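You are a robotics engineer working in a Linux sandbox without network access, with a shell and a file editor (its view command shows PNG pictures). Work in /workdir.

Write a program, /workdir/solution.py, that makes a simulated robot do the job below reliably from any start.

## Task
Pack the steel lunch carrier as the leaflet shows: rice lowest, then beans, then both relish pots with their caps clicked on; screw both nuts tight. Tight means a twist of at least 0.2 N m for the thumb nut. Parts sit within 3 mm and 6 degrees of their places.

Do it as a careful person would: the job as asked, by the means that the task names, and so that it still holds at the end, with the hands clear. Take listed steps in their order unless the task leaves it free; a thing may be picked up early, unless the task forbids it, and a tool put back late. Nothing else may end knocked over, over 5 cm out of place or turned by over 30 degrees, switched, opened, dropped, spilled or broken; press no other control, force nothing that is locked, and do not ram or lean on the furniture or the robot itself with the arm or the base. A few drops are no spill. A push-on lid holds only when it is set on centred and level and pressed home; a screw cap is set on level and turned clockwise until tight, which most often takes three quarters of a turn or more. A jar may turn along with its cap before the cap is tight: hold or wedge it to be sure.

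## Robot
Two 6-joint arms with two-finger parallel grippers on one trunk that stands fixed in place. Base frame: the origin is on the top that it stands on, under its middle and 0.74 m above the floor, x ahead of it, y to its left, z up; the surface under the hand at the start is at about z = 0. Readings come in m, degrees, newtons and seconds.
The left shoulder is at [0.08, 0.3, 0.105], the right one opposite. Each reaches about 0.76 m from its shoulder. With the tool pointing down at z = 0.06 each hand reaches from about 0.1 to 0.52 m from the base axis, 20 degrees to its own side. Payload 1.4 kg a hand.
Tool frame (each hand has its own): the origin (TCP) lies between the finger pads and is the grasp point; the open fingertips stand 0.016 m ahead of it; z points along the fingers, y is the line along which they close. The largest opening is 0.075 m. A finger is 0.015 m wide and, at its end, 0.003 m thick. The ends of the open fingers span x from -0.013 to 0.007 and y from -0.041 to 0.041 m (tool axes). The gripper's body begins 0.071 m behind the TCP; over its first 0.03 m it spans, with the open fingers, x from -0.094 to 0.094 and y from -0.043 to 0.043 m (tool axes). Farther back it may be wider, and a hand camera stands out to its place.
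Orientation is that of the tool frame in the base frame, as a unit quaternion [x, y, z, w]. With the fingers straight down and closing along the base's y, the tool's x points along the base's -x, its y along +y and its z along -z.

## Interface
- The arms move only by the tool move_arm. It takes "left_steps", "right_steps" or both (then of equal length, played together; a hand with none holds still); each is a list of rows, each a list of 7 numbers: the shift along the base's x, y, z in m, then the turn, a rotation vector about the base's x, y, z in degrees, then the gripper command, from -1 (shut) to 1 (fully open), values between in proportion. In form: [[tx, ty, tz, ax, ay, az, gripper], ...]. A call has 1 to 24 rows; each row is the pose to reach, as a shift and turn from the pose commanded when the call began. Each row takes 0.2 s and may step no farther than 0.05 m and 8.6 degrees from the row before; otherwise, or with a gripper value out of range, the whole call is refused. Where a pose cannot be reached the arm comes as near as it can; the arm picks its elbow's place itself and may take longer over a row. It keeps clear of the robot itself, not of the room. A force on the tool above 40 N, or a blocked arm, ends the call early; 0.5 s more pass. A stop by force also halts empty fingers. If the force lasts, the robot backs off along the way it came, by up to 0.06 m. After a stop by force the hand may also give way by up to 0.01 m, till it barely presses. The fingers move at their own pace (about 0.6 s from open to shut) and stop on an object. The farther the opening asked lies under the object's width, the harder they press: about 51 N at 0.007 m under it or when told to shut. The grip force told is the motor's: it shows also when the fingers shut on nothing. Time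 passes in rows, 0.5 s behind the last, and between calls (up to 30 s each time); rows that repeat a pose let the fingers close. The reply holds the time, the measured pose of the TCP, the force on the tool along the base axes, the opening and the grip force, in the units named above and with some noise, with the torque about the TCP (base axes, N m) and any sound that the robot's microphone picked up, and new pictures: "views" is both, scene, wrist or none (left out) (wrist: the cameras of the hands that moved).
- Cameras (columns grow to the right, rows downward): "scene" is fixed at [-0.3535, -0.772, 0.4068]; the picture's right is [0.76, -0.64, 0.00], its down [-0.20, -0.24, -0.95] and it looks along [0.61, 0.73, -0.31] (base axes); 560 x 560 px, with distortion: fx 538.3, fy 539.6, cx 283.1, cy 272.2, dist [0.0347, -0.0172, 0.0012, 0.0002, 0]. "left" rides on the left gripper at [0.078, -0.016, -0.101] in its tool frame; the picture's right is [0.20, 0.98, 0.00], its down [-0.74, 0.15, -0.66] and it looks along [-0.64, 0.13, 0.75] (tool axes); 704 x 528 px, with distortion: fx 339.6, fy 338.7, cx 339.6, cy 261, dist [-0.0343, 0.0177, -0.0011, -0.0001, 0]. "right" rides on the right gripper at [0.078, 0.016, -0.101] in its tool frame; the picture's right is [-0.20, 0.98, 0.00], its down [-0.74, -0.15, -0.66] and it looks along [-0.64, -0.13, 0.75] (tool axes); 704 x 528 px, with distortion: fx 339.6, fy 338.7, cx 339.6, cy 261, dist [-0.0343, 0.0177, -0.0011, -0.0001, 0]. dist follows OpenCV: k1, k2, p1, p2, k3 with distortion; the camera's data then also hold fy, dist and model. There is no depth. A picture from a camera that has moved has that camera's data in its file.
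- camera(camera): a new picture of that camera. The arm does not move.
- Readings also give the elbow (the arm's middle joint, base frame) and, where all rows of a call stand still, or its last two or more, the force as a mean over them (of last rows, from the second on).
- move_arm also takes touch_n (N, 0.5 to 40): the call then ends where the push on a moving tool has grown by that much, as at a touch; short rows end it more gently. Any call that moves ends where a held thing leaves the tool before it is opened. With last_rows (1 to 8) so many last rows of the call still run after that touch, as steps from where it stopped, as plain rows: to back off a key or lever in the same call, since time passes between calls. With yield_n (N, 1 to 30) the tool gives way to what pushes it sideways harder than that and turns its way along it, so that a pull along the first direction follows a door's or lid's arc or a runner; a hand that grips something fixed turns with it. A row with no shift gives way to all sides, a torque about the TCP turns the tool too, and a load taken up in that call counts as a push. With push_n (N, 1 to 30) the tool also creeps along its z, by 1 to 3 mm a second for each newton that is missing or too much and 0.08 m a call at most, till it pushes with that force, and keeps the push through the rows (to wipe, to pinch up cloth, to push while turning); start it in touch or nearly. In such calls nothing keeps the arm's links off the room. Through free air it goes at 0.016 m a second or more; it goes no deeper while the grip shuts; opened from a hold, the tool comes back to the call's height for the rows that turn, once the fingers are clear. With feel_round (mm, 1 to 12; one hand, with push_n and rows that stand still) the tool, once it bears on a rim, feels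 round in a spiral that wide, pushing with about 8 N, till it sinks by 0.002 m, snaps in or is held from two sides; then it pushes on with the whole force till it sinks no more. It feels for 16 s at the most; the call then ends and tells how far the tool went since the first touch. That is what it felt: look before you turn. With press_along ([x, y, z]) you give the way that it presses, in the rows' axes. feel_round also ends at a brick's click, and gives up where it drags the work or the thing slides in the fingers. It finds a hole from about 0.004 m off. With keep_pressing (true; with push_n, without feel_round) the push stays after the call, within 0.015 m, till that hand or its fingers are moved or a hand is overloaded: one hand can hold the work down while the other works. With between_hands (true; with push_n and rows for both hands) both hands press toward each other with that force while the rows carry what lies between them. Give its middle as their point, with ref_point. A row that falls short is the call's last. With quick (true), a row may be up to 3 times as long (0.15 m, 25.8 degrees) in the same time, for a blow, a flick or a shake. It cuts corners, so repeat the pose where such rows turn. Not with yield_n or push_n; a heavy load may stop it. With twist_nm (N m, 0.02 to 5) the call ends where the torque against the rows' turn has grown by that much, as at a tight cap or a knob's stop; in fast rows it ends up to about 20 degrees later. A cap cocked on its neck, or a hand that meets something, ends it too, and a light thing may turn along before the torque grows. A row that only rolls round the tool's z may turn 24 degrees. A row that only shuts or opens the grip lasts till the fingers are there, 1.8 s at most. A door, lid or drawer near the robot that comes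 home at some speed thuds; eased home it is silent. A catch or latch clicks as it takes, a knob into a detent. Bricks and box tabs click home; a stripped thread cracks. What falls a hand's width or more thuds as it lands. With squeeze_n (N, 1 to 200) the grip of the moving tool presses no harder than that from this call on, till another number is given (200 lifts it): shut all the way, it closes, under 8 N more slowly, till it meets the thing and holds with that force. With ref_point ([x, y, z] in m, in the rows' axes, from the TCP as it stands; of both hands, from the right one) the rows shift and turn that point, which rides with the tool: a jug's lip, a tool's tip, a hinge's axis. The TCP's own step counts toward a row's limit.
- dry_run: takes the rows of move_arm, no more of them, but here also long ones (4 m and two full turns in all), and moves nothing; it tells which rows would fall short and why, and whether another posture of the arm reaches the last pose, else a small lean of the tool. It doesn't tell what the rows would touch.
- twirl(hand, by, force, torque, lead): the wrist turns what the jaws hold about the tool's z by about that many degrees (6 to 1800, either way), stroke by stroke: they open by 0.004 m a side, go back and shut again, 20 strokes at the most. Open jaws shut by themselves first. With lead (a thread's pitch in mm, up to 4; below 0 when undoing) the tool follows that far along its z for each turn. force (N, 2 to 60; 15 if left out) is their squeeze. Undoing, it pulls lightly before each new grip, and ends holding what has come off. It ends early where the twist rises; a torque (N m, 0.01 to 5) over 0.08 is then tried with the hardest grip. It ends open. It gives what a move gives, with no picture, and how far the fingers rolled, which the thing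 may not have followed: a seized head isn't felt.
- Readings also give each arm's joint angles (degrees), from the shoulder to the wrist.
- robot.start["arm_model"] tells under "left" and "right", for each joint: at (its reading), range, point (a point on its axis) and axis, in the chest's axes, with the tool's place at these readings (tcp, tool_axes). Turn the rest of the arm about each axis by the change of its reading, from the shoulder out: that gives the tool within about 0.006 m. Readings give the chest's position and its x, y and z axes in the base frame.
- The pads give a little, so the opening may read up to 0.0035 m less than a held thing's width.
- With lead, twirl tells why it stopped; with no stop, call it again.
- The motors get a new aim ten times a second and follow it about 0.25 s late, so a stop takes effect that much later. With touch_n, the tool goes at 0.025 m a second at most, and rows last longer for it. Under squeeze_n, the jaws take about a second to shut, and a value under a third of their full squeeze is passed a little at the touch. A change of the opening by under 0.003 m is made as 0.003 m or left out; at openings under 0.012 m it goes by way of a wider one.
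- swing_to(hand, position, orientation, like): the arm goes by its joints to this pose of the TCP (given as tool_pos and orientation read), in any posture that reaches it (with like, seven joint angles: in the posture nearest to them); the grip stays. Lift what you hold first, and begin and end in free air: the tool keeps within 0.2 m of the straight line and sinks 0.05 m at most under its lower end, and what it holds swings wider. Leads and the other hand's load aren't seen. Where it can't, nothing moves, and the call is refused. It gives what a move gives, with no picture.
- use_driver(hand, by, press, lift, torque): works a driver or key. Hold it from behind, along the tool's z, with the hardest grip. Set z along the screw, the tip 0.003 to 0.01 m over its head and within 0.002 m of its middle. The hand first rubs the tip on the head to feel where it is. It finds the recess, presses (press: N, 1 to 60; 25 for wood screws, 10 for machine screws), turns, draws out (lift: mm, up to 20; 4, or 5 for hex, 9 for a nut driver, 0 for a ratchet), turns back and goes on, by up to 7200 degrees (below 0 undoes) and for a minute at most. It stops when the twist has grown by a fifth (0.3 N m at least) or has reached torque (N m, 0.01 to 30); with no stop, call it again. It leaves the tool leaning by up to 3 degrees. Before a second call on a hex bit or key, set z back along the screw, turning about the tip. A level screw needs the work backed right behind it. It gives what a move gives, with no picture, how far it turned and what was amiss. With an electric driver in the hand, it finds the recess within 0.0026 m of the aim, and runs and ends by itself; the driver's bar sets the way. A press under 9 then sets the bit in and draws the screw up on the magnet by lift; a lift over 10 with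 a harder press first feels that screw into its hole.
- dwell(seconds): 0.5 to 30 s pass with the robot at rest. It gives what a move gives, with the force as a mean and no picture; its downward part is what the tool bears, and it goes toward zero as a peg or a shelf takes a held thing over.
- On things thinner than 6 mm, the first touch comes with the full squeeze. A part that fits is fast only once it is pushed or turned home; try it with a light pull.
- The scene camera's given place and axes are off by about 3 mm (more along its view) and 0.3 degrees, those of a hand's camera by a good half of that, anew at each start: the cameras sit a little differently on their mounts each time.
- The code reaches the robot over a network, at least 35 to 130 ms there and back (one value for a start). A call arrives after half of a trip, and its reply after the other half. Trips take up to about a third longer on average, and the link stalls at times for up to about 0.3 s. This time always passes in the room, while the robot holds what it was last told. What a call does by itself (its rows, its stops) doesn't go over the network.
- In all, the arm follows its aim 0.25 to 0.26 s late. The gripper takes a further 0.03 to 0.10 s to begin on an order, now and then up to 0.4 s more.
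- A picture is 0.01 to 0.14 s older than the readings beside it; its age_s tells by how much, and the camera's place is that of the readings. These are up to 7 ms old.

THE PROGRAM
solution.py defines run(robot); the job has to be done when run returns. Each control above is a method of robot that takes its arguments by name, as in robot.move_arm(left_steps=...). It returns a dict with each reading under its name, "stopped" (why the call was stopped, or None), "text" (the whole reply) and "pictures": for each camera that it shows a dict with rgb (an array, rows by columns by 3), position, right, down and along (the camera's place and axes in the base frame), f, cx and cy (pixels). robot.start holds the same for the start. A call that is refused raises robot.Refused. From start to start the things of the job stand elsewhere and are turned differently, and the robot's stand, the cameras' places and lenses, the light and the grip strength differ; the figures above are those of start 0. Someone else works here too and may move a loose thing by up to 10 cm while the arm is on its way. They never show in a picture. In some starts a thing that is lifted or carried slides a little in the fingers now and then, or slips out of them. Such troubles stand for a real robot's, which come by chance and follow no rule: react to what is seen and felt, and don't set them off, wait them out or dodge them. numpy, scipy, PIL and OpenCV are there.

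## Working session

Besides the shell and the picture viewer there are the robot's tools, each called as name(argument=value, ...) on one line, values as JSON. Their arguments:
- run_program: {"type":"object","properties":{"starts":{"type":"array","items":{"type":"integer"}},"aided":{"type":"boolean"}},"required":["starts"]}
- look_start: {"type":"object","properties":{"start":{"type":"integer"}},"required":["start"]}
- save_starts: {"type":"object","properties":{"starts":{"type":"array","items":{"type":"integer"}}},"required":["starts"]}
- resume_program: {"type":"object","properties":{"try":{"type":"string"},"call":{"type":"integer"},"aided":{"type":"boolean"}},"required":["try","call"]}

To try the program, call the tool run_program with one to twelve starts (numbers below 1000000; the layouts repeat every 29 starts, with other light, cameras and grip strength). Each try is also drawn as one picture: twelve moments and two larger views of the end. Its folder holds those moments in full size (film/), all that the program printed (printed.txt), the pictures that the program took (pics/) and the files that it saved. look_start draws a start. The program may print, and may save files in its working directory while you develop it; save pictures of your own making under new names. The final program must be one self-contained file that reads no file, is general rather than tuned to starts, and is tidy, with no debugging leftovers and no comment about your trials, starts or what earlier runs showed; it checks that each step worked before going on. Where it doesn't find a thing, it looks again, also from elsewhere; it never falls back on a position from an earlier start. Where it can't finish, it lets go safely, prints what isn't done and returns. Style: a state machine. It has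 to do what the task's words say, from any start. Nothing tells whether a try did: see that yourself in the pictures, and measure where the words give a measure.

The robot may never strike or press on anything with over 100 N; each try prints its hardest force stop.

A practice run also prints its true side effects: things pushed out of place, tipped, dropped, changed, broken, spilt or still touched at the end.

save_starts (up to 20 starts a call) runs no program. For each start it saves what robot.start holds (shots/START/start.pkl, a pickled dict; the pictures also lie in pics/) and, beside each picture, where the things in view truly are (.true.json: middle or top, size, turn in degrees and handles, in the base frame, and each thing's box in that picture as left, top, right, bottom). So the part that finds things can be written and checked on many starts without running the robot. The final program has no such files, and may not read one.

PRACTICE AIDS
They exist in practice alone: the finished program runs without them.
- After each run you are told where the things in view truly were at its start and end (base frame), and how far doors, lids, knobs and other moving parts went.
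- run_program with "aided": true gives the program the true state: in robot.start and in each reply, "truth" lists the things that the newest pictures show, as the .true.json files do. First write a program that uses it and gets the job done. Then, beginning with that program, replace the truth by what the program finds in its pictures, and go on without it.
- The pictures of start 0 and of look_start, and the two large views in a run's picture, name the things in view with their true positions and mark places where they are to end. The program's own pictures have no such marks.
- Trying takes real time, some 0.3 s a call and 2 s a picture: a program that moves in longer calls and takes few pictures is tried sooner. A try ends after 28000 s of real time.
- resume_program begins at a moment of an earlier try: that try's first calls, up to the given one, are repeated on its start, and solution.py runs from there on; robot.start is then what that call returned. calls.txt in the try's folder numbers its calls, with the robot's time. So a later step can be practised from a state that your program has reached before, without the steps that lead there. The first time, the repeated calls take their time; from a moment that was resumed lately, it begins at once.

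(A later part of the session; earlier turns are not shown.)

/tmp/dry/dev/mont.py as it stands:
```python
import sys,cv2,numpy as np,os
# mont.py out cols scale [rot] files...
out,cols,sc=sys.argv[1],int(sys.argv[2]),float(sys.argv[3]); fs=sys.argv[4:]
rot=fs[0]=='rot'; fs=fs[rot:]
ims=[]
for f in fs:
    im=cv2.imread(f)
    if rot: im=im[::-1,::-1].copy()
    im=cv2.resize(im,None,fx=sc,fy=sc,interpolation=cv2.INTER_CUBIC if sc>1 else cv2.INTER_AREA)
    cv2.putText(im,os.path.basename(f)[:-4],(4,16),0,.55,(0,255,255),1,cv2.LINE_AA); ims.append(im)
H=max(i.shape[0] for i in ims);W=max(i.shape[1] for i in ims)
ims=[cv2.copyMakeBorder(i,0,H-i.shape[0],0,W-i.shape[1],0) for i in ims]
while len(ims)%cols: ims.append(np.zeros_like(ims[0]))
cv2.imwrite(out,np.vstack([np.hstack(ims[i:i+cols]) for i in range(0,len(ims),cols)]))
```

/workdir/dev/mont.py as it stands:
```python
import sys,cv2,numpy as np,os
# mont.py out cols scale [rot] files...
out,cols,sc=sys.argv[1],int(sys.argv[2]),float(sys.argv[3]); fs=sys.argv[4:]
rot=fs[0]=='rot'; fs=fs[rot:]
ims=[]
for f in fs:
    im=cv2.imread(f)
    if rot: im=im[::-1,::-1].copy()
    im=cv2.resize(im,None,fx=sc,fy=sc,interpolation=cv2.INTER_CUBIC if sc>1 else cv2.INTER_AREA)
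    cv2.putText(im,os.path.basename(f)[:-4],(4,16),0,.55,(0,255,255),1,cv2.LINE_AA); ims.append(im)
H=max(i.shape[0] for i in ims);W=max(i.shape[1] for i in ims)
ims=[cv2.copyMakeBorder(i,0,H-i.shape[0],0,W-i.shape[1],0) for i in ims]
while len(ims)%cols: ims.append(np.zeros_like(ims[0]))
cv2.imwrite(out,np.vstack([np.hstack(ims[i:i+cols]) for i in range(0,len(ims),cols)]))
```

```bash
cd /workdir/dev; cat src/d_arm.py; cat rec.py auto.py x16.py x15.py x11.py; cat off.py f1.py
```

```text
# ---------------------------------------------------------------- moving an arm

class Trouble(Exception):
    """A step did not work."""


class Lost(Trouble):
    """The step's thing is not where it was thought to be."""


class Strayed(Trouble):
    """A thing beside the step's thing is not where it was thought to be."""


class CarrierLost(Trouble):
    """The carrier is not where it was thought to be."""


class Stuck(Trouble):
    """The load does not go into its place."""


class Arm:
    """Moves a hand through true poses, making up for the joints' friction and give.

    The trim is what the last picture showed the calibration to be off by, there. The joints are
    springs, so the hand exerts a force (to bear a load or to press) by being aimed beside its pose.
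    """

    DRAG = vec(0.16, 0.22, 0.17, 0.21, 0.18, 0.17) * DEG
    PLAY = vec(0.12, 0, 0, 0, 0, 0) * DEG
    STIFFNESS = vec(80, 80, 80, 10, 10, 10) * 1000
    RAMP = 1.2 * DEG
    OPEN = 75.0
    BERTHS = (vec(12, 10, 52, 0), vec(6, 5, 30, 0), vec(2, 2, 5, 0))
    ELBOW_STOP = 154.0
    POST = np.array([(0, 0, z, 26) for z in range(0, 300, 20)])
    UPPER_ARM = np.array([(14, up, 48) for up in (3, 15, 28)] + [(5, up, 47) for up in range(45, 265, 20)])
    HAND_BALLS = np.array([(-37, 2, -127, 36), (70, 21, -115, 14), (57, 8, -129, 9)] + [
        (x, side * y, z, radius) for side in SIDES
        for x, y, z, radius in ((-3, 51, -70, 4), (-54, 36, -72, 18), (-81, 45, -83, 7), (-3, 30, -11, 1))])

    def __init__(self, robot, side):
        self.robot, self.side = robot, side
        self.chain = Chain(robot.start, side)
        self.q, self.heard = self.chain.at, ""
        self.read(robot.start)
        self.opening = self.OPEN
        self.sag, self.trim = np.zeros(6), np.eye(4)
        self.force, self.force_point = np.zeros(3), np.zeros(3)
        self.load, self.hold, self.hold_quality, self.widths = None, np.eye(4), 1.0, (0, 0)
        self.take_stand()

    def read(self, reply):
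        joints = vec(*reply[self.side + "_joint angles"])[self.chain.real] * DEG
        exact = self.chain.solve(read_pose(reply, self.side), joints, true=False)
        self.motors = joints if exact is None else exact
        self.q = np.clip(self.q, self.motors - self.PLAY, self.motors + self.PLAY)
        self.width = reply[self.side + "_width"] * 1000
        self.twist = reply[self.side + "_torque"][2]
        self.heard += reply.get("heard", "")
        self.reply = reply

    def take_stand(self, command=None):
        """Go on from this commanded pose, or else from the measured one."""
        self.command = self.chain.tool_pose(self.motors, true=False) if command is None else command
        self.aim, self.way, self.lean = self.q, np.zeros(6), np.zeros(6)

    @property
    def pose(self):
        return self.trim @ self.chain.tool_pose(self.q)

    def give(self, q):
        """How far the joints must be aimed beside q for the hand to exert its force."""
        T, axes, points = self.chain.forward(q)
        return self.force @ self.chain.jacobian(place(T, self.force_point), axes, points)[:3] / self.STIFFNESS

    def wrist_offset(self, T):
        return place(T, (-44, 0, -180)) - self.chain.foot

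    def solve(self, T):
        """Joint angles for a pose, found from a posture that faces its wrist."""
        facing = heading(self.wrist_offset(T))
        swing, roll = vec(facing, wrap(facing - heading(T[:3, 1]) + 90)) * np.sign(self.chain.axes[0, 2])
        return self.chain.solve(T, vec(swing, 0, 80, 70, 90, roll) * DEG)

    def margin(self, *poses):
        return min(self.chain.margin(self.solve(T)) for T in poses)

    def leaned(self, T, margin=3.0):
        """The pose, with the fingers leaning outward as far as the joints need."""
        axis = unit(np.cross(T[:3, 3] - self.chain.foot, Z))
        leans = [nudged(T, np.r_[0, 0, 0, axis * lean * DEG]) for lean in range(0, 40, 2)]
        return next((lean for lean in leans if self.margin(lean) > margin), T)

    def eased(self, T):
        """The pose, as far outward as the robot's body needs."""
        outward = unit((T[:3, 3] - self.chain.foot) * vec(1, 1, 0))
        poses = [self.leaned(shifted(T, outward * out), 1) for out in range(0, 25, 6)]
        return next((pose_ for pose_ in poses if self.margin(pose_) > 1 and self.room(self.solve(pose_)) > 9), poses[0])

    @staticmethod
    def strides(twist, step):
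        return int(max(norm(twist[:3]) / step, norm(twist[3:]) / (min(step, 24) / 4 * DEG))) + 1

    def plan(self, poses, q, step=30.0):
        """Joint angles along straight lines through the poses; None where one is out of reach."""
        path, start = [], self.chain.tool_pose(q)
        for goal in (inverse(self.trim) @ T for T in poses):
            twist = between(start, goal)
            count = self.strides(twist, step)
            for i in range(1, count + 1):
                q = self.chain.solve(nudged(start, twist * i / count), q)
                if self.chain.margin(q) < 0.3:
                    return None
                path.append(q)
            start = goal
        return path

    def rows(self, commands):
        twists = [between(self.command, T) for T in commands]
        return {self.side + "_steps": [[*map(float, np.r_[twist[:3] / 1000, twist[3:] / DEG]), 2 * self.opening / self.OPEN - 1]
                                       for twist in twists]}

    def send(self, commands, **options):
        """Run rows; tells whether they all ran."""
        self.read(self.robot.move_arm(**self.rows(commands), **options))
        stopped = self.reply["stopped"] or ""
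        short = next((text for key, text in self.reply.items() if "out of reach" in key), "")
        if stopped or short:
            self.take_stand(None if stopped else self.fallen_short([self.command, *commands], short))
        else:
            self.command = commands[-1]
        if self.load and not self.opening and ("left the tool" in stopped or not self.widths[0] <= self.width <= self.widths[1]):
            raise Lost(f"the {self.load.part.name} is not in the fingers")
        return not (stopped or short)

    @staticmethod
    def fallen_short(commands, text):
        """The pose that stays commanded after a row has fallen short, where the robot's words tell it."""
        told = re.search(r"row (\d+):.*short by ([\d.]+) m and ([\d.]+) degrees", text)
        if not told:
            return None
        row, shortfall = int(told[1]), vec(float(told[2]) * 1000, float(told[3]) * DEG)
        back = between(commands[row], commands[row - 1]).reshape(2, 3)
        return nudged(commands[row], (unit(back) * np.minimum(shortfall, norm(back))[:, None]).ravel())

    def aimed(self, q):
        """The pose to command for these joint angles."""
        return self.chain.tool_pose(q + self.sag + self.lean + (self.DRAG + self.PLAY) * self.way, true=False)

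    def play(self, path, touching=False, **options):
        """Play joint angles as rows; tells whether they all ran. In touch with something the sag is not learnt."""
        self.way, commands = self.way * touching, [self.command]
        for q in path:
            self.way = np.clip(self.way + (q - self.aim) / (0.1 * DEG), -1, 1)
            change = self.give(q) - self.lean
            self.aim, self.lean = q, self.lean + change / max(1, np.abs(change).max() / self.RAMP)
            twist = between(commands[-1], self.aimed(q))
            count = int(max(norm(twist[:3]) / 45, norm(twist[3:]) / (8 * DEG))) + 1
            commands += [nudged(commands[-1], twist * i / count) for i in range(1, count + 1)]
        if not all(self.send(commands[first:first + 24], **options) for first in range(1, len(commands), 24)):
            return False
        if not touching:
            self.learn_sag()
        return True

    def learn_sag(self):
        """Learn from the last miss. A large sag that takes no force means that the robot has cut rows short at a limit."""
        if np.abs(self.sag).max() > DEG and norm(vec(*self.reply[self.side + "_contact_force"])) < 5:
            say('  rebase', self.sag / DEG)  #D
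            self.sag = np.zeros(6)
            self.command = self.aimed(self.aim)
        error = self.aim - self.q
        self.sag = np.clip(self.sag + error * np.interp(np.abs(error) / DEG, (0.15, 0.6), (0.4, 0.9)), -2 * DEG, 2 * DEG)
        self.aim = self.q

    def move(self, *poses, step=30.0, touching=False, **options):
        """Go along straight lines; only a move in touch with something may be stopped, and tells whether it ran."""
        path = self.plan(poses, self.aim, step)
        if path is None:
            raise Trouble(f"the {self.side} arm cannot reach there")
        return self.follow(path + path[-1:], touching, **options)

    def follow(self, path, touching=False, **options):
        ran = self.play(path, touching, **options)
        if not (ran or touching):
            raise Trouble(f"the {self.side} arm was stopped on its way")
        return ran

    def miss(self, goal, points=((0, 0, 0),)):
        """How far these points of the tool are from where the goal has them."""
        return place(self.pose, points) - place(goal, points)

    def settle(self, goal, within=0.7, points=((0, 0, 0),), tries=6):
        for _ in range(tries):
            if norm(self.miss(goal, points) * vec(1, 1, 0.6)).max() < within:
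                break
            self.move(goal, step=15)

    def press(self, force, point):
        """Stay where the hand is, and exert this force at a point of the tool."""
        self.force, self.force_point = force, point
        rows = int(np.abs(self.give(self.q) - self.lean).max() / self.RAMP) + 3
        return self.play([self.q] * rows, touching=True)

    def relax(self):
        self.press(np.zeros(3), self.force_point)

    def grip(self, opening, **options):
        self.opening = opening
        self.send([self.command] * 2, **options)

    def look(self):
        self.read(self.robot.dwell(seconds=0.5))
        picture = self.robot.camera(camera=self.side)["pictures"][self.side]
        view = View(picture, self.chain, self.q, self.width).hide_hand()
        view.slack = between(view.pose, self.trim @ view.pose)
        view.update()
        return view

    def room(self, q):
        """The gap that the robot, going by its motors, reckons between the hand and its own body."""
        T, axes, joints = self.chain.forward(q, true=False)
        balls = self.HAND_BALLS * vec(1, np.sign(self.chain.mount[1, 3]), 1, 1)
        up = unit(joints[2] - joints[1])
        upper_arm = joints[1] + self.UPPER_ARM[:, :2] @ np.array([np.cross(axes[1], up), up])
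        body = np.vstack([np.c_[upper_arm, self.UPPER_ARM[:, 2]], np.r_[joints[0], 50], self.POST])
        gaps = norm(place(T, balls[:, :3])[:, None] - body[:, :3]) - balls[:, 3:] - body[:, 3]
        return min(gaps.min(), 2 * (self.ELBOW_STOP - q[2] / DEG))

    def allows(self, T, spare):
        """Whether the robot itself would take the hand down to this pose, and this much nearer to the arm's foot."""
        q = self.solve(T)
        if self.room(q) > 20:
            return True
        stops = [*np.linspace(self.q, self.solve(self.eased(raised(T, 30))), 5)[1:], q]
        way = [self.chain.tool_pose(stop, true=False) for stop in stops]
        way.append(shifted(way[-1], spare * unit(self.chain.foot - T[:3, 3])))
        return "fall short" not in self.robot.dry_run(**self.rows(way))["text"]

    def clearance(self, T, opening, obstacles, hold=None):
        """The least gap between the obstacles and the hand at pose T, with its load if that is held at hold."""
        points = place(inverse(T), obstacles[:, :3])
        near = norm(points - vec(-10, 0, -50)) < 200
        bodies = [(points[near], planes) for planes in hand_hulls(round(opening), round(self.chain.mount[1, 3]))]
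        if hold is not None:
            bodies.append((place(inverse(hold), points[near]), self.load.part.planes))
        return min(((inner @ planes[:, :3].T + planes[:, 3]).max(1) - obstacles[near, 3]).min(initial=50) for inner, planes in bodies)

    def gaps(self, T, q, obstacles):
        """How far the hand and its load keep from the obstacles, the robot's body, the board, and a tilt that spills."""
        lowest, tilt = place(T, box((-7, 7), (-40, 40), (15,)))[:, 2].min(), 0
        if self.load:
            lowest = min(lowest, place(T @ self.hold, self.load.part.beads[:, :3])[:, 2].min())
            tilt = tilt_of(T @ self.hold) * (self.load.part in (POT, *TINS))
        clearance = self.clearance(T, max(self.width, self.opening), obstacles, self.hold if self.load else None)
        return vec(clearance, self.room(q), lowest - BOARD_TOP, 25 - tilt)

    def swing(self, first, last):
        """Joint angles evenly between two postures."""
        poses = [self.chain.tool_pose(q) for q in np.linspace(first, last, 6)]
        count = max(self.strides(5 * between(a, b), 12) for a, b in zip(poses, poses[1:]))
        return list(np.linspace(first, last, count + 1))

    def exits(self, q, unwind, free):
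        """The free ways from a posture up and outward that take this share out of the wrist's roll, each with its cost."""
        T, found = self.chain.tool_pose(q), [(0, [q])]
        outward, turn = unit((T[:3, 3] - self.chain.foot) * vec(1, 1, 0)), Z * unwind * q[5] * self.chain.axes[0, 2]
        for out, rise in itertools.product((0, 20, 45), (15, 30, 50, 80, 110, 140, 170, 200)):
            way = T[2, 3] + rise < 290 and self.plan([self.leaned(nudged(T, np.r_[Z * rise + outward * out, turn]))], q, 12)
            if way and all(map(free, way)):
                found.append((rise + out, [q] + way))
        return found

    def travel(self, goal, obstacles):
        """Go to a pose by the shortest free way: out of the present pose, round the arm's foot, and in to the goal."""
        self.trim = np.eye(4)
        last = self.solve(goal)
        if self.chain.margin(last) < 0.3:
            raise Trouble(f"the {self.side} arm cannot reach there")
        ends = [(T, self.gaps(T, q, obstacles)) for T, q in ((self.pose, self.q), (goal, last))]

        def keeps(berth, q):
            T = self.chain.tool_pose(q)
            needed = [gaps - 2 + vec(0.3, 0.3, 1, 0.3) * max(0, norm((T - end)[:2, 3]) - 15) for end, gaps in ends]
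            return (self.gaps(T, q, obstacles) >= np.min(needed + [berth], 0)).all()

        def ways(free):
            yield [self.q], [last]
            outs, backs = [], []
            for unwind in (0, 0.5):
                outs += self.exits(self.q, unwind, free)
                backs += self.exits(last, unwind, free)
                for (_, out), (_, back) in sorted(itertools.product(outs, backs), key=lambda pair: pair[0][0] + pair[1][0]):
                    yield out, back

        for berth in self.BERTHS:
            free = functools.partial(keeps, berth)
            for out, back in ways(free):
                across = self.swing(out[-1], back[-1])
                if all(free(q) for first in range(4) for q in across[first::4]):
                    say('  narrow', berth) if berth[0] < 10 else 0  #D
                    return self.follow([q for leg in (out, across, back[::-1]) for q in leg[:0:-2][::-1]] + [last])
        raise Trouble(f"the {self.side} arm has no free way there")


# ---- dev recorder
import pickle, time, os, sys
np.set_printoptions(precision=2,suppress=True,linewidth=220)
D6=vec(1,1,1,1/DEG,1/DEG,1/DEG)
FH=open('log.txt','w')
def say(*a): print(*[round(float(x),2) if isinstance(x,(float,np.floating)) else x for x in a],file=FH,flush=True)
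def strip(d):
    d=dict(d); d['pictures']={k:{a:b for a,b in p.items() if a!='rgb'} for k,p in d.get('pictures',{}).items()}; return d
class Rec:
    def __init__(s,robot):
        s.r=robot; s.start=robot.start; s.Refused=robot.Refused; s.n=0; s.f=open('rec.pkl','wb'); pickle.dump(('start',{},strip(robot.start)),s.f); s.t0=time.time(); s.truth={}; s.last=robot.start; s.note(robot.start)
    def note(s,d):
        if d.get('truth'): s.truth=d['truth']
    def __getattr__(s,name):
        if name.startswith('__'): raise AttributeError(name)
        def call(**kw):
            s.n+=1
            d=getattr(s.r,name)(**kw); pickle.dump((name,kw,strip(d)),s.f); s.f.flush(); s.note(d); s.last=d
            extra={k:v for k,v in d.items() if k not in ('text','pictures','truth','time_s','stopped','taken') and 'joints allow' not in k and not k.startswith(('left_','right_','chest'))}
            if extra or d.get('stopped'): say('  #',s.n,name,d.get('stopped') or extra)
            return d
        return call
def cal(a): return a.side,a.chain.calibration[:6]/DEG,a.chain.calibration[6:9]
import copyreg, io
class _P(pickle.Pickler):
    def persistent_id(s,o):
        if isinstance(o,Rec): return 'robot'
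        if isinstance(o,Part): return 'part:'+o.name
        if isinstance(o,np.ndarray) and o.ndim>=2 and o.shape[0]==528: return 'none'
        if isinstance(o,type) and o.__name__ in globals() and globals()[o.__name__] is o and o.__module__==Rec.__module__: return 'cls:'+o.__name__
def dump(obj,r,name):
    with open(f'state_{name}.pkl','wb') as f: _P(f).dump((obj,r.n))
    say('== state',name,'at call',r.n)
def load(r,run,name):
    import glob
    class U(pickle.Unpickler):
        def persistent_load(s,k):
            if k=='robot': return r
            if k=='none': return None
            if k.startswith('cls:'): return globals()[k[4:]]
            return next((p for p in globals().values() if isinstance(p,Part) and p.name==k[5:]),None)
    obj,r.n=U(open(glob.glob(f'/workdir/runs/{run}*/state_{name}.pkl')[0],'rb')).load(); return obj
def drawn(v,things,name,sc=1.5):
    im=cv2.resize((255*np.clip(v.image[:,:,::-1]*.8,0,1)**.75).astype(np.uint8),None,fx=sc,fy=sc,interpolation=cv2.INTER_CUBIC)
    for t in things:
        P,off,n,w=v.measure(t.outline,t.pose,3)
        for u,o,ww in zip(v.project(P),off,w): cv2.circle(im,tuple(((u+.5)*sc*16-8).astype(int)),16,(0,255,0) if ww>.5 and abs(o)<.7 else (0,255,255) if ww>.3 and abs(o)<1.5 else (255,0,255),-1,cv2.LINE_AA,4)
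    cv2.imwrite(name+'.jpg',im[::-1,::-1].copy(),[1,92])
def force(a): return vec(*a.reply[a.side+'_contact_force'])
def tru(r,name): return [(t['centre'],t['yaw'],t['tilt'],t['foot_top_z']) for t in r.truth if name in t['name']]
def checkpoint(W): dump(W,W.arm.robot,'s%d'%sum(s.done for s in W.steps)); say('clock',time.time()-W.robot.t0,'cpu',time.process_time(),'sim',W.robot.last.get('time_s'))
def chance(view,thing):
    def sup(T):
        _,o,_,w=view.measure(thing.outline,T,3); return (w*(abs(o)<1)).sum()/max(len(o),1),len(o)
    a,n=sup(thing.pose); return 'n=%d on=%.2f off=%.2f'%(n,a,np.mean([sup(shifted(thing.pose,d))[0] for d in ((6,0,0),(-6,0,0),(0,6,0),(0,-6,0))]))
KEYS={'lid':'lid','relish pot':'relish pot','cap':'cap','thumb nut':'nut','carrying bar':'bar','spoon':'spoon','fork':'fork'}
def truth(W,thing):
    tr=W.arm.robot.truth; fr=[t for t in tr if 'frame' in t['name']]
    if fr: W.__dict__['_fr']=upright(vec(*fr[0]['centre'][:2],0)*1000,fr[0]['yaw'])@pose((0,-14.1,0))
    if '_fr' not in W.__dict__: return ''
    rel=place(inverse(W.frame.pose),thing.at); k=KEYS.get(thing.part.name,thing.part.name)
    c=[(place(inverse(W._fr),vec(*t['centre'][:2],t['foot_top_z'][0])*1000),t) for t in tr if t['name'].endswith(k) or k in t['name'] and k!='relish pot']
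    if not c: return ''
    p,t=min(c,key=lambda x:norm(x[0]-rel)); return 'TRUE',p.round(1),round(wrap(t['yaw']-yaw_of(W._fr),thing.part.period or 360)),t['tilt']
def revive(r,run,name):
    W=load(r,run,name); W.robot=r; W.__dict__.setdefault('shift',np.zeros(3)); W.__dict__.setdefault('fixtures',np.zeros((0,4)))
    for a in (W.left,W.right): a.__dict__.setdefault('heard',''); a.__dict__.setdefault('widths',(0,0))
    for t in W.things: t.outline=t.part.outline; t.__dict__.setdefault('pivot',np.eye(4))
    W.__dict__.setdefault('idle_twists',[]); W.__dict__.setdefault('strays',[]); W.__dict__.setdefault('regrips',0)
    F=W.frame.pose; G=tidy_pose(F[:3,3],F[:3,:3])
    for t in W.packed: T=G@np.linalg.inv(F)@t.pose; t.pose=tidy_pose(T[:3,3],T[:3,:3])
    new=leaflet(); old={b.name:b for b in W.steps}
    for a in new:
        if a.name in old: a.thing,a.done=old[a.name].thing,old[a.name].done
    W.steps=new; return W
def auto(robot):
    import json
    r=Rec(robot); t=robot.start.get('time_s'); ix=json.load(open('/workdir/dev/index.json'))
    _,run_,s,n=min(ix,key=lambda e:abs((e[0] or 0)-t)); say('resume',run_,s,n,t,_)
    W=revive(r,run_,s)
    for a in (W.left,W.right): a.__dict__.setdefault('hold_quality',1.)
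    return r,W,int(s[1:])
def run(robot):
    r,W,k=auto(robot)
    W.survey_tray_=None
    a,b=(t.at for t in W.things if t.part in CUTLERY); W.fixtures=np.c_[place(upright((a+b)/2,heading(a-b)),BLOCK_EDGES),np.ones(len(BLOCK_EDGES))]
    for arm in (W.left,W.right):
        if arm is W.right: W.floors[arm]=cv2.convexHull(np.vstack([W.floors[arm].reshape(-1,2)]+[place(t.pose,t.part.beads[:,:3])[:,:2] for t in W.things if t not in W.packed]).astype(np.float32))
    W.steps=W.steps[:k+1]
    Packer.finish=lambda W: None
    st=W.next_step(); st=st(); arm=W.arm
    bar=next(t for t in W.things if t.part is BAR); W.step.thing=bar
    toward=r.n in (329,325); old=GRIPS[BAR]; GRIPS[BAR]=GRIPS[TOPPLED_BAR]
    p0,p1=(-12,40) if toward else (32,-20)
    hand=pinch(Z*26,90,p0,14)
    rating,T=turns(arm,BAR,bar.pose,hand,W.obstacles(bar))[0]; say('topple',toward,rating); bar.pose=T
    arm.opening=72; W.go(arm,arm.eased(raised(T@hand,30))); W.see_loose(arm,bar); W.take(arm,bar,hand)
    arm.move(raised(arm.pose,25),step=10)
    back=unit((arm.chain.foot-bar.at)*vec(1,1,0))*(-15 if toward else 15)+vec(0,15,0)
    G=shifted(bar.pose@turned_about(Z*0,X*(p1-p0)*DEG),back+Z*11)@hand
    arm.move(raised(G,20),G,step=8,touching=True)
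    arm.grip(75); arm.load=None; arm.move(arm.leaned(raised(arm.pose,45),1),step=10)
    GRIPS[BAR]=old; W.hand=GRIPS[BAR].hands()[0]
    W.run(W.look_round)
def run(robot):
    r,W,k=auto(robot)
    W.steps=W.steps[:k+1]
    Packer.finish=lambda W: None
    W.run(W.next_step)
def run(robot):
    r=Rec(robot); W=Packer(r)
    W.run(W.survey_all)
exec(open('/workdir/dev/v2.py').read())
for _f in sorted(glob.glob('/workdir/dev/src/[d-z]*.py')): exec(compile(open(_f).read(),_f,'exec'))
class Fake:
    start=pickle.load(open('/workdir/shots/0/start.pkl','rb'))
L,R=Arm(Fake,'left'),Arm(Fake,'right')
def rebuild(run):
    """views of a run with chains re-calibrated from the pickled state"""
    R_=loadrec(run); st=withrgb(R_[0][2]); C={k:mkchain(st,k) for k in NOM}; return R_,C,recviews(R_,C)
def state(run,name):
    class U(pickle.Unpickler):
        def persistent_load(s,k):
            if k.startswith('cls:'): return globals()[k[4:]]
            return next((p for p in globals().values() if isinstance(p,Part) and p.name==k[5:]),None) if k.startswith('part') else None
    return U(open(glob.glob(f'/workdir/runs/{run}*/state_{name}.pkl')[0],'rb')).load()[0]
exec(open('/workdir/dev/off.py').read())
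say=lambda *a,**k:print(*a); drawn=lambda *a:None
run,st,side,name,lo,hi=sys.argv[1:7]; lo,hi=int(lo),int(hi)
R_=loadrec(run); W=state(run,st); arm=getattr(W,side); part=globals()[name]
for t in W.things: t.outline=t.part.outline
W.left.robot=type('R',(),{'n':0})
keep=[(k,kw,r if lo<=i<=hi else dict(r,pictures={})) for i,(k,kw,r) in enumerate(R_)]
V=recviews(keep,{side:arm.chain})
xy=vec(*map(float,sys.argv[7:9]))
thing=min((t for t in W.things if t.part is part and t not in W.packed),key=lambda t:norm(t.at[:2]-vec(*map(float,sys.argv[9:11]))))
ims=[];lab=[]
for v in V:
    t0=time.time(); T=W.best_seen(v,thing,upright((*xy,8)),120)
    tr=[(t['centre'],t['tilt']) for t in R_[v.n][2].get('truth',[]) if name.lower() in t['name']]
    print('   ',v.n,round(time.time()-t0,1),tr)
    ims.append(cv2.resize(draw(v,[Thing(part,T)] if T is not None else [],1),None,fx=.6,fy=.6)); lab.append(v.n)
sheet(ims[:9],3,labels=lab)
```

```bash
cd /workdir/dev; ls ../runs | tail -8; cat ../runs/060*/log.txt | cut -c1-200 | head -80; ls ../runs/060*/ ../runs/060*/pics
```

```text
053_start120
054_start115
055_start121
056_start116
057_start117
058_start119
059_start119
060_start123
resume 049_start123 s10 325 538.6 538.6
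== state s10 at call 325
clock 0.04 cpu 0.6 sim 538.6
===== carrying bar
  rebase [-0.02  0.79 -0.91  2.    0.03  0.05]
topple False 8.97
   loose 0.89 [-1.15 -0.08 -0.   -0.   -0.   -0.05] [ 0.29  0.02  0.19  0.05 -0.07  0.01]
  shut 56.7 56.6 [-0.15 -1.02 -0.12  0.02  0.15 -0.21]
> look_round 339
  seen carrying bar 0.6 (array([ 306.39, -246.95,    8.  ]), np.float64(90.28717267481183), np.float64(1.1643920115677384e-05))
  seen carrying bar 0.75 (array([ 305.79, -251.28,   16.92]), np.float64(86.03241913147455), np.float64(26.005537321969648))
> start_over 345
> choose 345
  grasp toppled bar 8.93 [ 305.79 -251.28   16.92] pitch 0.0 yaw -3.97
  spot 1349 16 8.57 [ 260. -210.    8.]
> pick 345
   loose 0.12 [-0.8   0.99  0.09  1.44 -1.91 -1.3 ] [ 0.11 -0.14 -0.02 -0.05  0.01  0.  ]
TROUBLE the toppled bar is not where it was 348
> seek 348
> look_round 348
  seen toppled bar 0.8 (array([ 417.53, -227.89,   15.9 ]), np.float64(92.82411679364073), np.float64(51.25618530747155))
  seen toppled bar 0.73 (array([ 429.53, -228.82,    4.85]), np.float64(93.51060731707854), np.float64(31.102675034102592))
> start_over 354
> choose 354
  grasp toppled bar 8.97 [ 429.53 -228.82    4.85] pitch 0.0 yaw 3.51
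  spot 1349 16 8.57 [ 260. -210.    8.]
> pick 354
   loose 0.23 [ 0.8   0.44 -0.59  1.36 -2.    0.66] [-0.11 -0.06  0.15 -0.04  0.02 -0.01]
TROUBLE the toppled bar is not where it was 357
> seek 357
> look_round 357
  seen toppled bar 0.74 (array([ 389.85, -215.52,   11.75]), np.float64(-87.88277969378173), np.float64(12.119844493660015))
  seen toppled bar 0.43 (array([ 391.75, -209.53,   12.52]), np.float64(-92.12060485274718), np.float64(20.150498735345238))
  seen toppled bar 0.82 (array([ 388.06, -279.79,   15.99]), np.float64(-92.68825290325833), np.float64(14.800734873496708))
  seen toppled bar 0.57 (array([ 383.09, -264.88,   12.99]), np.float64(93.33723181500643), np.float64(30.33387630443307))
> start_over 369
> choose 369
  grasp toppled bar 7.97 [ 383.09 -264.88   12.99] pitch 0.0 yaw 3.34
  spot 1349 16 8.57 [ 260. -210.    8.]
> pick 369
   loose 0.15 [ 0.24 -1.37 -0.07  1.88  4.   -2.62] [-0.03  0.19  0.02  0.01 -0.06  0.03]
TROUBLE the toppled bar is not where it was 372
> seek 372
> look_round 372
  seen toppled bar 0.65 (array([ 505.56, -304.85,   16.49]), np.float64(1.6131863699978861), np.float64(13.057814684988436))
  seen toppled bar 0.45 (array([ 523.54, -312.05,   16.15]), np.float64(161.2919340669755), np.float64(12.043054954853359))
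  seen toppled bar 0.7 (array([ 309.48, -241.21,   21.17]), np.float64(91.00181309844379), np.float64(17.004456861758474))
  seen toppled bar 0.73 (array([ 315.8 , -246.77,    6.34]), np.float64(87.79083375017449), np.float64(26.611021490859667))
> start_over 384
> choose 384
  grasp toppled bar 8.94 [ 315.8  -246.77    6.34] pitch 0.0 yaw -2.21
  spot 1349 16 8.57 [ 260. -210.    8.]
> pick 384
   loose 0.42 [-0.26  0.69 -0.55  2.4  -0.04 -1.69] [ 0.04 -0.1   0.14 -0.07 -0.03  0.  ]
TROUBLE the toppled bar is not where it was 387
> seek 387
> look_round 387
  seen toppled bar 0.61 (array([ 304.92, -246.8 ,    9.86]), np.float64(91.4292774773978), np.float64(4.447553091468165))
  seen toppled bar 0.71 (array([ 314.88, -244.02,   14.31]), np.float64(-92.12868881447679), np.float64(12.885979308708135))
> start_over 393
> choose 393
  # 394 dry_run {'every row is in reach': ''}
  grasp toppled bar 5.92 [ 314.88 -244.02   14.31] pitch 27.0 yaw -2.13
> pick 394
   loose 0.24 [-0.31 -2.12 -0.41  1.21  3.59  0.3 ] [ 0.04  0.3   0.1   0.02 -0.09  0.03]
TROUBLE the toppled bar is not where it was 397
> seek 397
> look_round 397
  seen toppled bar 0.75 (array([ 411.24, -235.58,    8.  ]), np.float64(91.80677670970132), np.float64(5.069000170244727e-05))
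  seen toppled bar 0.7 (array([ 391.13, -251.35,    5.13]), np.float64(-89.21432978340776), np.float64(10.930668671248394))
> start_over 403
> choose 403
  # 404 dry_run {'every row is in reach': ''}
  grasp toppled bar 7.04 [ 391.13 -251.35    5.13] pitch 35.0 yaw 0.79
> pick 404
   loose 0.4 [ -4.58   0.22   1.85  -3.52 -10.35  -5.52] [ 0.64 -0.03 -0.46  0.06  0.24  0.03]
TROUBLE the toppled bar is not where it was 407
> seek 407
> look_round 407
  seen toppled bar 0.71 (array([ 309.51, -240.93,   21.08]), np.float64(90.53797890630631), np.float64(13.088274917587675))
../runs/060_start123/:
calls.txt
film
film.png
log.txt
p17_342.jpg
p17_345.jpg
p17_351.jpg
p17_354.jpg
p17_360.jpg
p17_363.jpg
p17_366.jpg
p17_369.jpg
p17_375.jpg
p17_378.jpg
p17_381.jpg
p17_384.jpg
p17_390.jpg
p17_393.jpg
p17_400.jpg
p17_403.jpg
p17_410.jpg
p17_413.jpg
p17_420.jpg
p17_423.jpg
p17_429.jpg
p17_432.jpg
p17_438.jpg
p17_441.jpg
p17_448.jpg
p17_451.jpg
p17_457.jpg
p17_460.jpg
p329.jpg
p348.jpg
p357.jpg
p372.jpg
p387.jpg
p397.jpg
p407.jpg
p417.jpg
p426.jpg
p435.jpg
p445.jpg
p454.jpg
pics
printed.txt
rec.pkl
solution.py
state_s10.pkl

../runs/060_start123/pics:
369_left.json
369_left.png
373_right.json
373_right.png
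387_right.json
387_right.png
391_right.json
391_right.png
394_right.json
394_right.png
397_right.json
397_right.png
401_right.json
401_right.png
404_right.json
404_right.png
407_right.json
407_right.png
411_right.json
411_right.png
414_right.json
414_right.png
418_right.json
418_right.png
421_right.json
421_right.png
424_right.json
424_right.png
428_right.json
428_right.png
431_right.json
431_right.png
435_right.json
435_right.png
438_right.json
438_right.png
441_right.json
441_right.png
445_right.json
445_right.png
449_right.json
449_right.png
452_right.json
452_right.png
456_right.json
456_right.png
460_right.json
460_right.png
463_right.json
463_right.png
466_right.json
466_right.png
471_right.json
471_right.png
474_right.json
474_right.png
477_right.json
477_right.png
480_right.json
480_right.png
484_right.json
484_right.png
487_right.json
487_right.png
490_right.json
490_right.png
493_right.json
493_right.png
497_right.json
497_right.png
501_right.json
501_right.png
504_right.json
504_right.png
507_right.json
507_right.png
510_right.json
510_right.png
514_right.json
514_right.png
517_right.json
517_right.png
```

```bash
cd /workdir/dev; cat v2.py | head -60; cat ../runs/059*/log.txt | cut -c1-200 | head -70
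```

```text
# offline: load the sources, plus drawing helpers
import pickle,os,sys,glob,json,time
for _f in ('a_geometry','b_shapes','c_vision'): exec(compile(open(f'/workdir/dev/src/{_f}.py').read(),_f,'exec'))
np.set_printoptions(precision=2,suppress=True,linewidth=220)
NOM={'left':pose((77.7,-16.1,-101.1),rotation(vec(-34.35,-27.95,74.71)*DEG)),'right':pose((77.6,16.1,-101.0),rotation(vec(-29.51,-36.23,96.83)*DEG))}
def mkview(d,side,chain,hide=True):
    q=chain.solve(read_pose(d,side),np.array(d[side+'_joint angles'])[chain.real]*DEG,False)
    v=View(d['pictures'][side],chain,q,d[side+'_width']*1000); v.rgb=d['pictures'][side]['rgb']; v.d=d
    return v.hide_hand() if hide else v
def draw(v,things,sc=2,crop=None,reach=3,mask=False,gamma=.7):
    im=(255*np.clip(v.image[:,:,::-1]*.8,0,1)**gamma).astype(np.uint8)
    if mask: im[v.clear==0]=im[v.clear==0]*[1,.7,.7]
    im=cv2.resize(im,None,fx=sc,fy=sc,interpolation=cv2.INTER_CUBIC); U=[]
    for t in things:
        P,off,n,w=v.measure(t.outline,t.pose,reach); uv=v.project(P); U.append(uv)
        for u,o,ww in zip(uv,off,w):
            cv2.circle(im,tuple(((u+.5)*sc*16-8).astype(int)),18,(0,255,0) if ww>.5 and abs(o)<.7 else (0,255,255) if ww>.3 and abs(o)<1.5 else (255,0,255),-1,cv2.LINE_AA,4)
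    if crop and len(np.vstack(U)):
        c=(np.median(np.vstack(U),0)*sc).astype(int); im=cv2.getRectSubPix(im,(crop,crop),(float(c[0]),float(c[1])))
    return im[::-1,::-1].copy()
def sheet(ims,cols,out='/tmp/m.png',labels=None):
    H=max(i.shape[0] for i in ims);W=max(i.shape[1] for i in ims)
    ims=[cv2.copyMakeBorder(i,0,H-i.shape[0],0,W-i.shape[1],0) for i in ims]
    for i,l in zip(ims,labels if labels is not None else []): cv2.putText(i,str(l),(4,16),0,.55,(0,255,255),1,cv2.LINE_AA)
    while len(ims)%cols: ims.append(np.zeros_like(ims[0]))
    cv2.imwrite(out,np.vstack([np.hstack(ims[i:i+cols]) for i in range(0,len(ims),cols)]))
def shots():
    for s in sorted(map(int,os.listdir('/workdir/shots'))):
        f=f'/workdir/shots/{s}/start.pkl'
        if os.path.exists(f): yield s,pickle.load(open(f,'rb'))
def fit_params(G,keys,items,reach=2.5,damp=1.,free=None):
    """items: list of (view,thing,builder(G,view)->outline). One Gauss-Newton step on shape parameters, things' twists marginalised."""
    K=len(keys); th=list(dict.fromkeys(t for _,t,_ in items)); N=K+6*len(th)
    H=np.diag(np.concatenate([np.full(K,damp)]+[t.spread**-2. for t in th])); g=np.zeros(N); R=[]
    for v,t,b in items:
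        t.outline=b(G,v); off,w,J=edge_terms(v,t,reach)
        if not len(off): continue
        _,uv,n,seen=v.trace(t.outline,t.pose)
        Jk=np.stack([((v.trace(b({**G,k:G[k]+.01},v),t.pose)[1]-uv)*n).sum(1)[seen]/.01 for k in keys],1)
        Jf=np.c_[Jk,J[:,:6]]; ix=np.r_[np.arange(K),K+6*th.index(t)+np.arange(6)]; w=w/(1+(off/(reach/3))**2)**2
        H[np.ix_(ix,ix)]+=(Jf.T*w)@Jf; g[ix]+=(Jf.T*w)@off; R.append(off[w>0])
    x=np.linalg.solve(H,g)
    for i,k in enumerate(keys): G[k]+=x[i]
    for i,t in enumerate(th): t.pose=nudged(t.pose,x[K+6*i:K+6*i+6])
    for v,t,b in items: t.outline=b(G,v)
    return np.median(abs(np.concatenate(R)))
def showG(G,keys=None): print({k:round(float(G[k]),2) for k in (keys or G)})
def mkchain(st,side):
    c=Chain(st,side); m0=c.mount; find_mount(mkview(st,side,c,False)); return c
def joint(G,keys,items,chains,reaches,expected,damp=.3):
    views=list(dict.fromkeys(v for v,_,_ in items)); things=list(dict.fromkeys(t for _,t,_ in items))
    owners=views+things+list(chains)+['G']; spreads=[VIEW_SLACK]*len(views)+[t.spread for t in things]+[c.SPREAD for c in chains]+[np.full(len(keys),1/damp)]
    ends=np.cumsum([len(s) for s in spreads]); slots={o:np.arange(e-len(s),e) for o,s,e in zip(owners,spreads,ends)}; st=np.concatenate(spreads)**-2.
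    for reach in reaches:
        strain=np.concatenate([v.slack for v in views]+[between(expected.setdefault(t,t.pose),t.pose) for t in things]+[c.calibration for c in chains]+[np.zeros(len(keys))])
        var={}
        for b in set(b for _,_,b in items):
            o=b(G); var[b]=(o,[(i,p) for i,p in ((i,b({**G,k:G[k]+.01})) for i,k in enumerate(keys)) if p.shape==o.shape and abs(p-o).max()>0])
        terms=[]
        for v,t,b in items:
resume 049_start119 s10 316 543.7 543.7
== state s10 at call 316
clock 0.01 cpu 0.48 sim 543.7
===== carrying bar
topple False 6.03
   loose 0.87 [-1.18 -0.24 -0.   -0.    0.    0.02] [ 0.29  0.06  0.05  0.04 -0.2   0.01]
  shut 56.8 50.8 [ 0.51 -0.58  0.24 -0.09 -0.34 -0.33]
> look_round 329
  seen carrying bar 0.71 (array([ 279.13, -259.71,    9.84]), np.float64(91.33746692634442), np.float64(4.705220977736025))
  seen carrying bar 0.76 (array([ 286.16, -267.8 ,   13.34]), np.float64(86.82666229859528), np.float64(24.978928216547963))
> start_over 335
> choose 335
  grasp toppled bar 8.92 [ 286.16 -267.8    13.34] pitch 0.0 yaw -3.17
  spot 1727 25 8.57 [ 280. -280.    8.]
> pick 335
   loose 0.23 [-2.08  3.48 -1.9   1.89 -0.13 -1.36] [ 0.29 -0.49  0.47 -0.17 -0.15 -0.02]
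TROUBLE the toppled bar is not where it was 338
> seek 338
> look_round 338
  seen toppled bar 0.72 (array([ 279.6 , -258.64,    8.  ]), np.float64(89.42033267162613), np.float64(0.0001223728989421877))
  seen toppled bar 0.73 (array([ 279.64, -258.53,    8.  ]), np.float64(89.32284715908058), np.float64(0.00032066674328187235))
> start_over 344
> choose 344
  grasp toppled bar 8.95 [ 279.64 -258.53    8.  ] pitch 0.0 yaw -0.68
  spot 1727 25 8.57 [ 280. -280.    8.]
> pick 344
   loose 0.75 [-0.1  -0.15 -0.    0.    0.    0.12] [ 0.02  0.04  0.53 -0.03 -0.09 -0.  ]
  shut 56.4 50.8 [ 0.19 -0.04 -0.25 -0.01 -0.06  0.09]
   load [0.84, 0.7] 2 [-0.11  0.17 -0.2  -0.01 -0.45 -0.02] 56.4
> put_aside 352
> choose 358
  grasp toppled bar 8.62 [ 280.41 -282.01    8.  ] pitch 35.0 yaw -54.65
> pick 358
   loose 0.68 [-0.52  0.89 -0.    0.   -0.   -0.05] [ 0.13 -0.22  0.8  -0.27 -0.11  0.  ]
    nb thumb nut 0.62 0.89
  shut 56.4 50.6 [ 0.37  0.03 -0.69 -0.3   0.26  0.01]
   load [0.75, 0.69] 2 [-0.15 -0.19  0.33  0.37  0.04  0.16] 56.4
> right_bar 368
  spot 1727 20 8.78 [ 280. -280.    8.]
> look_round 375
  seen toppled bar 0.99 (array([ 281.02, -279.07,    8.  ]), np.float64(5.4567494516057105), np.float64(0.001022787688725735))
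  seen toppled bar 0.92 (array([ 281.09, -278.48,    7.99]), np.float64(5.6128180368604825), np.float64(0.0006976997282701637))
> start_over 381
> choose 381
  suited [(5.5, 28), (5.5, 20), (5.5, 35)]
  # 382 dry_run {'every row is in reach': ''}
  grasp carrying bar 8.64 [ 281.09 -278.48    7.99] pitch 28.0 yaw 5.61
> pick 382
   loose 0.87 [-1.78 -0.11 -0.   -0.   -0.   -0.25] [0.44 0.03 0.2  0.02 0.08 0.01]
  shut 13.2 50.9 [ 0.18  0.06 -0.1  -0.22 -0.14 -0.22]
   load [0.88, 0.82] 4 [ 0.24 -0.7  -0.1  -0.66  0.14 -0.01] 13.2
> carry 390
  carry 8.97
   load [0.74, 0.71] 4 [-0.2   0.03 -0.04 -0.08 -0.05  0.06] 13.2
   carrier 0.75 150 [-0.1  -0.15 -0.05] [ 0.47  0.68 -0.83  0.09  0.07  0.1 ] n=150 on=0.82 off=0.14
   carrier 0.6 160 [-0.14 -1.13 -0.59] [ 0.02  0.16 -0.43 -0.1  -0.    0.01] n=160 on=0.78 off=0.15
   base [-0.04 -0.06 -0.    0.    0.   -0.03]
> line_up 393
   load [0.77, 0.74] 4 [-0.04 -0.06  0.09 -0.14  0.02 -0.  ] 13.2
   carrier 0.69 210 [ 0.01 -0.12 -0.  ] [-0.05  0.56 -0.65  0.06 -0.09  0.02] n=210 on=0.73 off=0.16
   carrier 0.55 214 [ 0.08 -0.68 -0.03] [-0.01  0.1  -0.56  0.03 -0.08  0.  ] n=214 on=0.71 off=0.16
   base [ 0.07 -0.1  -0.    0.    0.    0.01]
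  set [ 0.34 -0.08  0.26  0.23 -0.05  0.23]
> lower 401
  down 6.0 [-0.36 -0.49  0.28 -0.28 -0.51  0.31] [0.7 0.9 0.4]
  push [-0.27  0.54 -0.46 -0.51  0.6  -0.06] [0.6 1.4 0.2]
  down 0 [-0.27  0.54 -0.46 -0.51  0.6  -0.06] [0.6 1.4 0.2]
> release 403
> inspect 406
   carrier 0.74 155 [-0.06 -0.16 -0.01] [ 0.28  0.74 -0.18  0.04 -0.15  0.01] n=155 on=0.80 off=0.13
```

```bash
cd /workdir/dev; python3 mont.py /tmp/m.png 2 0.75 ../runs/060*/p17_342.jpg ../runs/060*/p17_345.jpg ../runs/060*/p17_351.jpg ../runs/059*/p17_332.jpg; grep -n "def loadrec\|def recviews" -A10 v2.py
```

```text
81:def loadrec(run):
82-    d=sorted(glob.glob(f"/workdir/runs/{run}*"))[0]; out=[]; f=open(d+'/rec.pkl','rb')
83-    try:
84-        while True: out.append(pickle.load(f))
85-    except EOFError: pass
86-    files=sorted(glob.glob(d+'/pics/*.png'),key=lambda p:int(os.path.basename(p).split('_')[0])); by={}
87-    for p in files: by.setdefault(os.path.basename(p)[:-4].split('_')[1],[]).append(p)
88-    for n,kw,r in out:
89-        for k,p in r['pictures'].items():
90-            if by.get(k): p['file']=by[k].pop(0)
91-    return out
--
94:def recviews(R,chains):
95-    out=[]; last=None; Q={k:c.at for k,c in chains.items()}; PLAY=vec(.12,0,0,0,0,0)*DEG
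96-    for i,(n,kw,r) in enumerate(R):
97-        if 'left_tool_pos' in r:
98-            last=r
99-            for k,c in chains.items():
100-                m=c.solve(read_pose(r,k),np.array(r[k+'_joint angles'])[c.real]*DEG,False); Q[k]=np.clip(Q[k],m-PLAY,m+PLAY)
101-        for side in r['pictures']:
102-            if side in chains:
103-                d=withrgb(r); v=View(d['pictures'][side],chains[side],Q[side],last[side+'_width']*1000).hide_hand(); v.rgb=d['pictures'][side]['rgb']; v.side=side; v.n=i; v.d=last; out.append(v)
104-    return out
```

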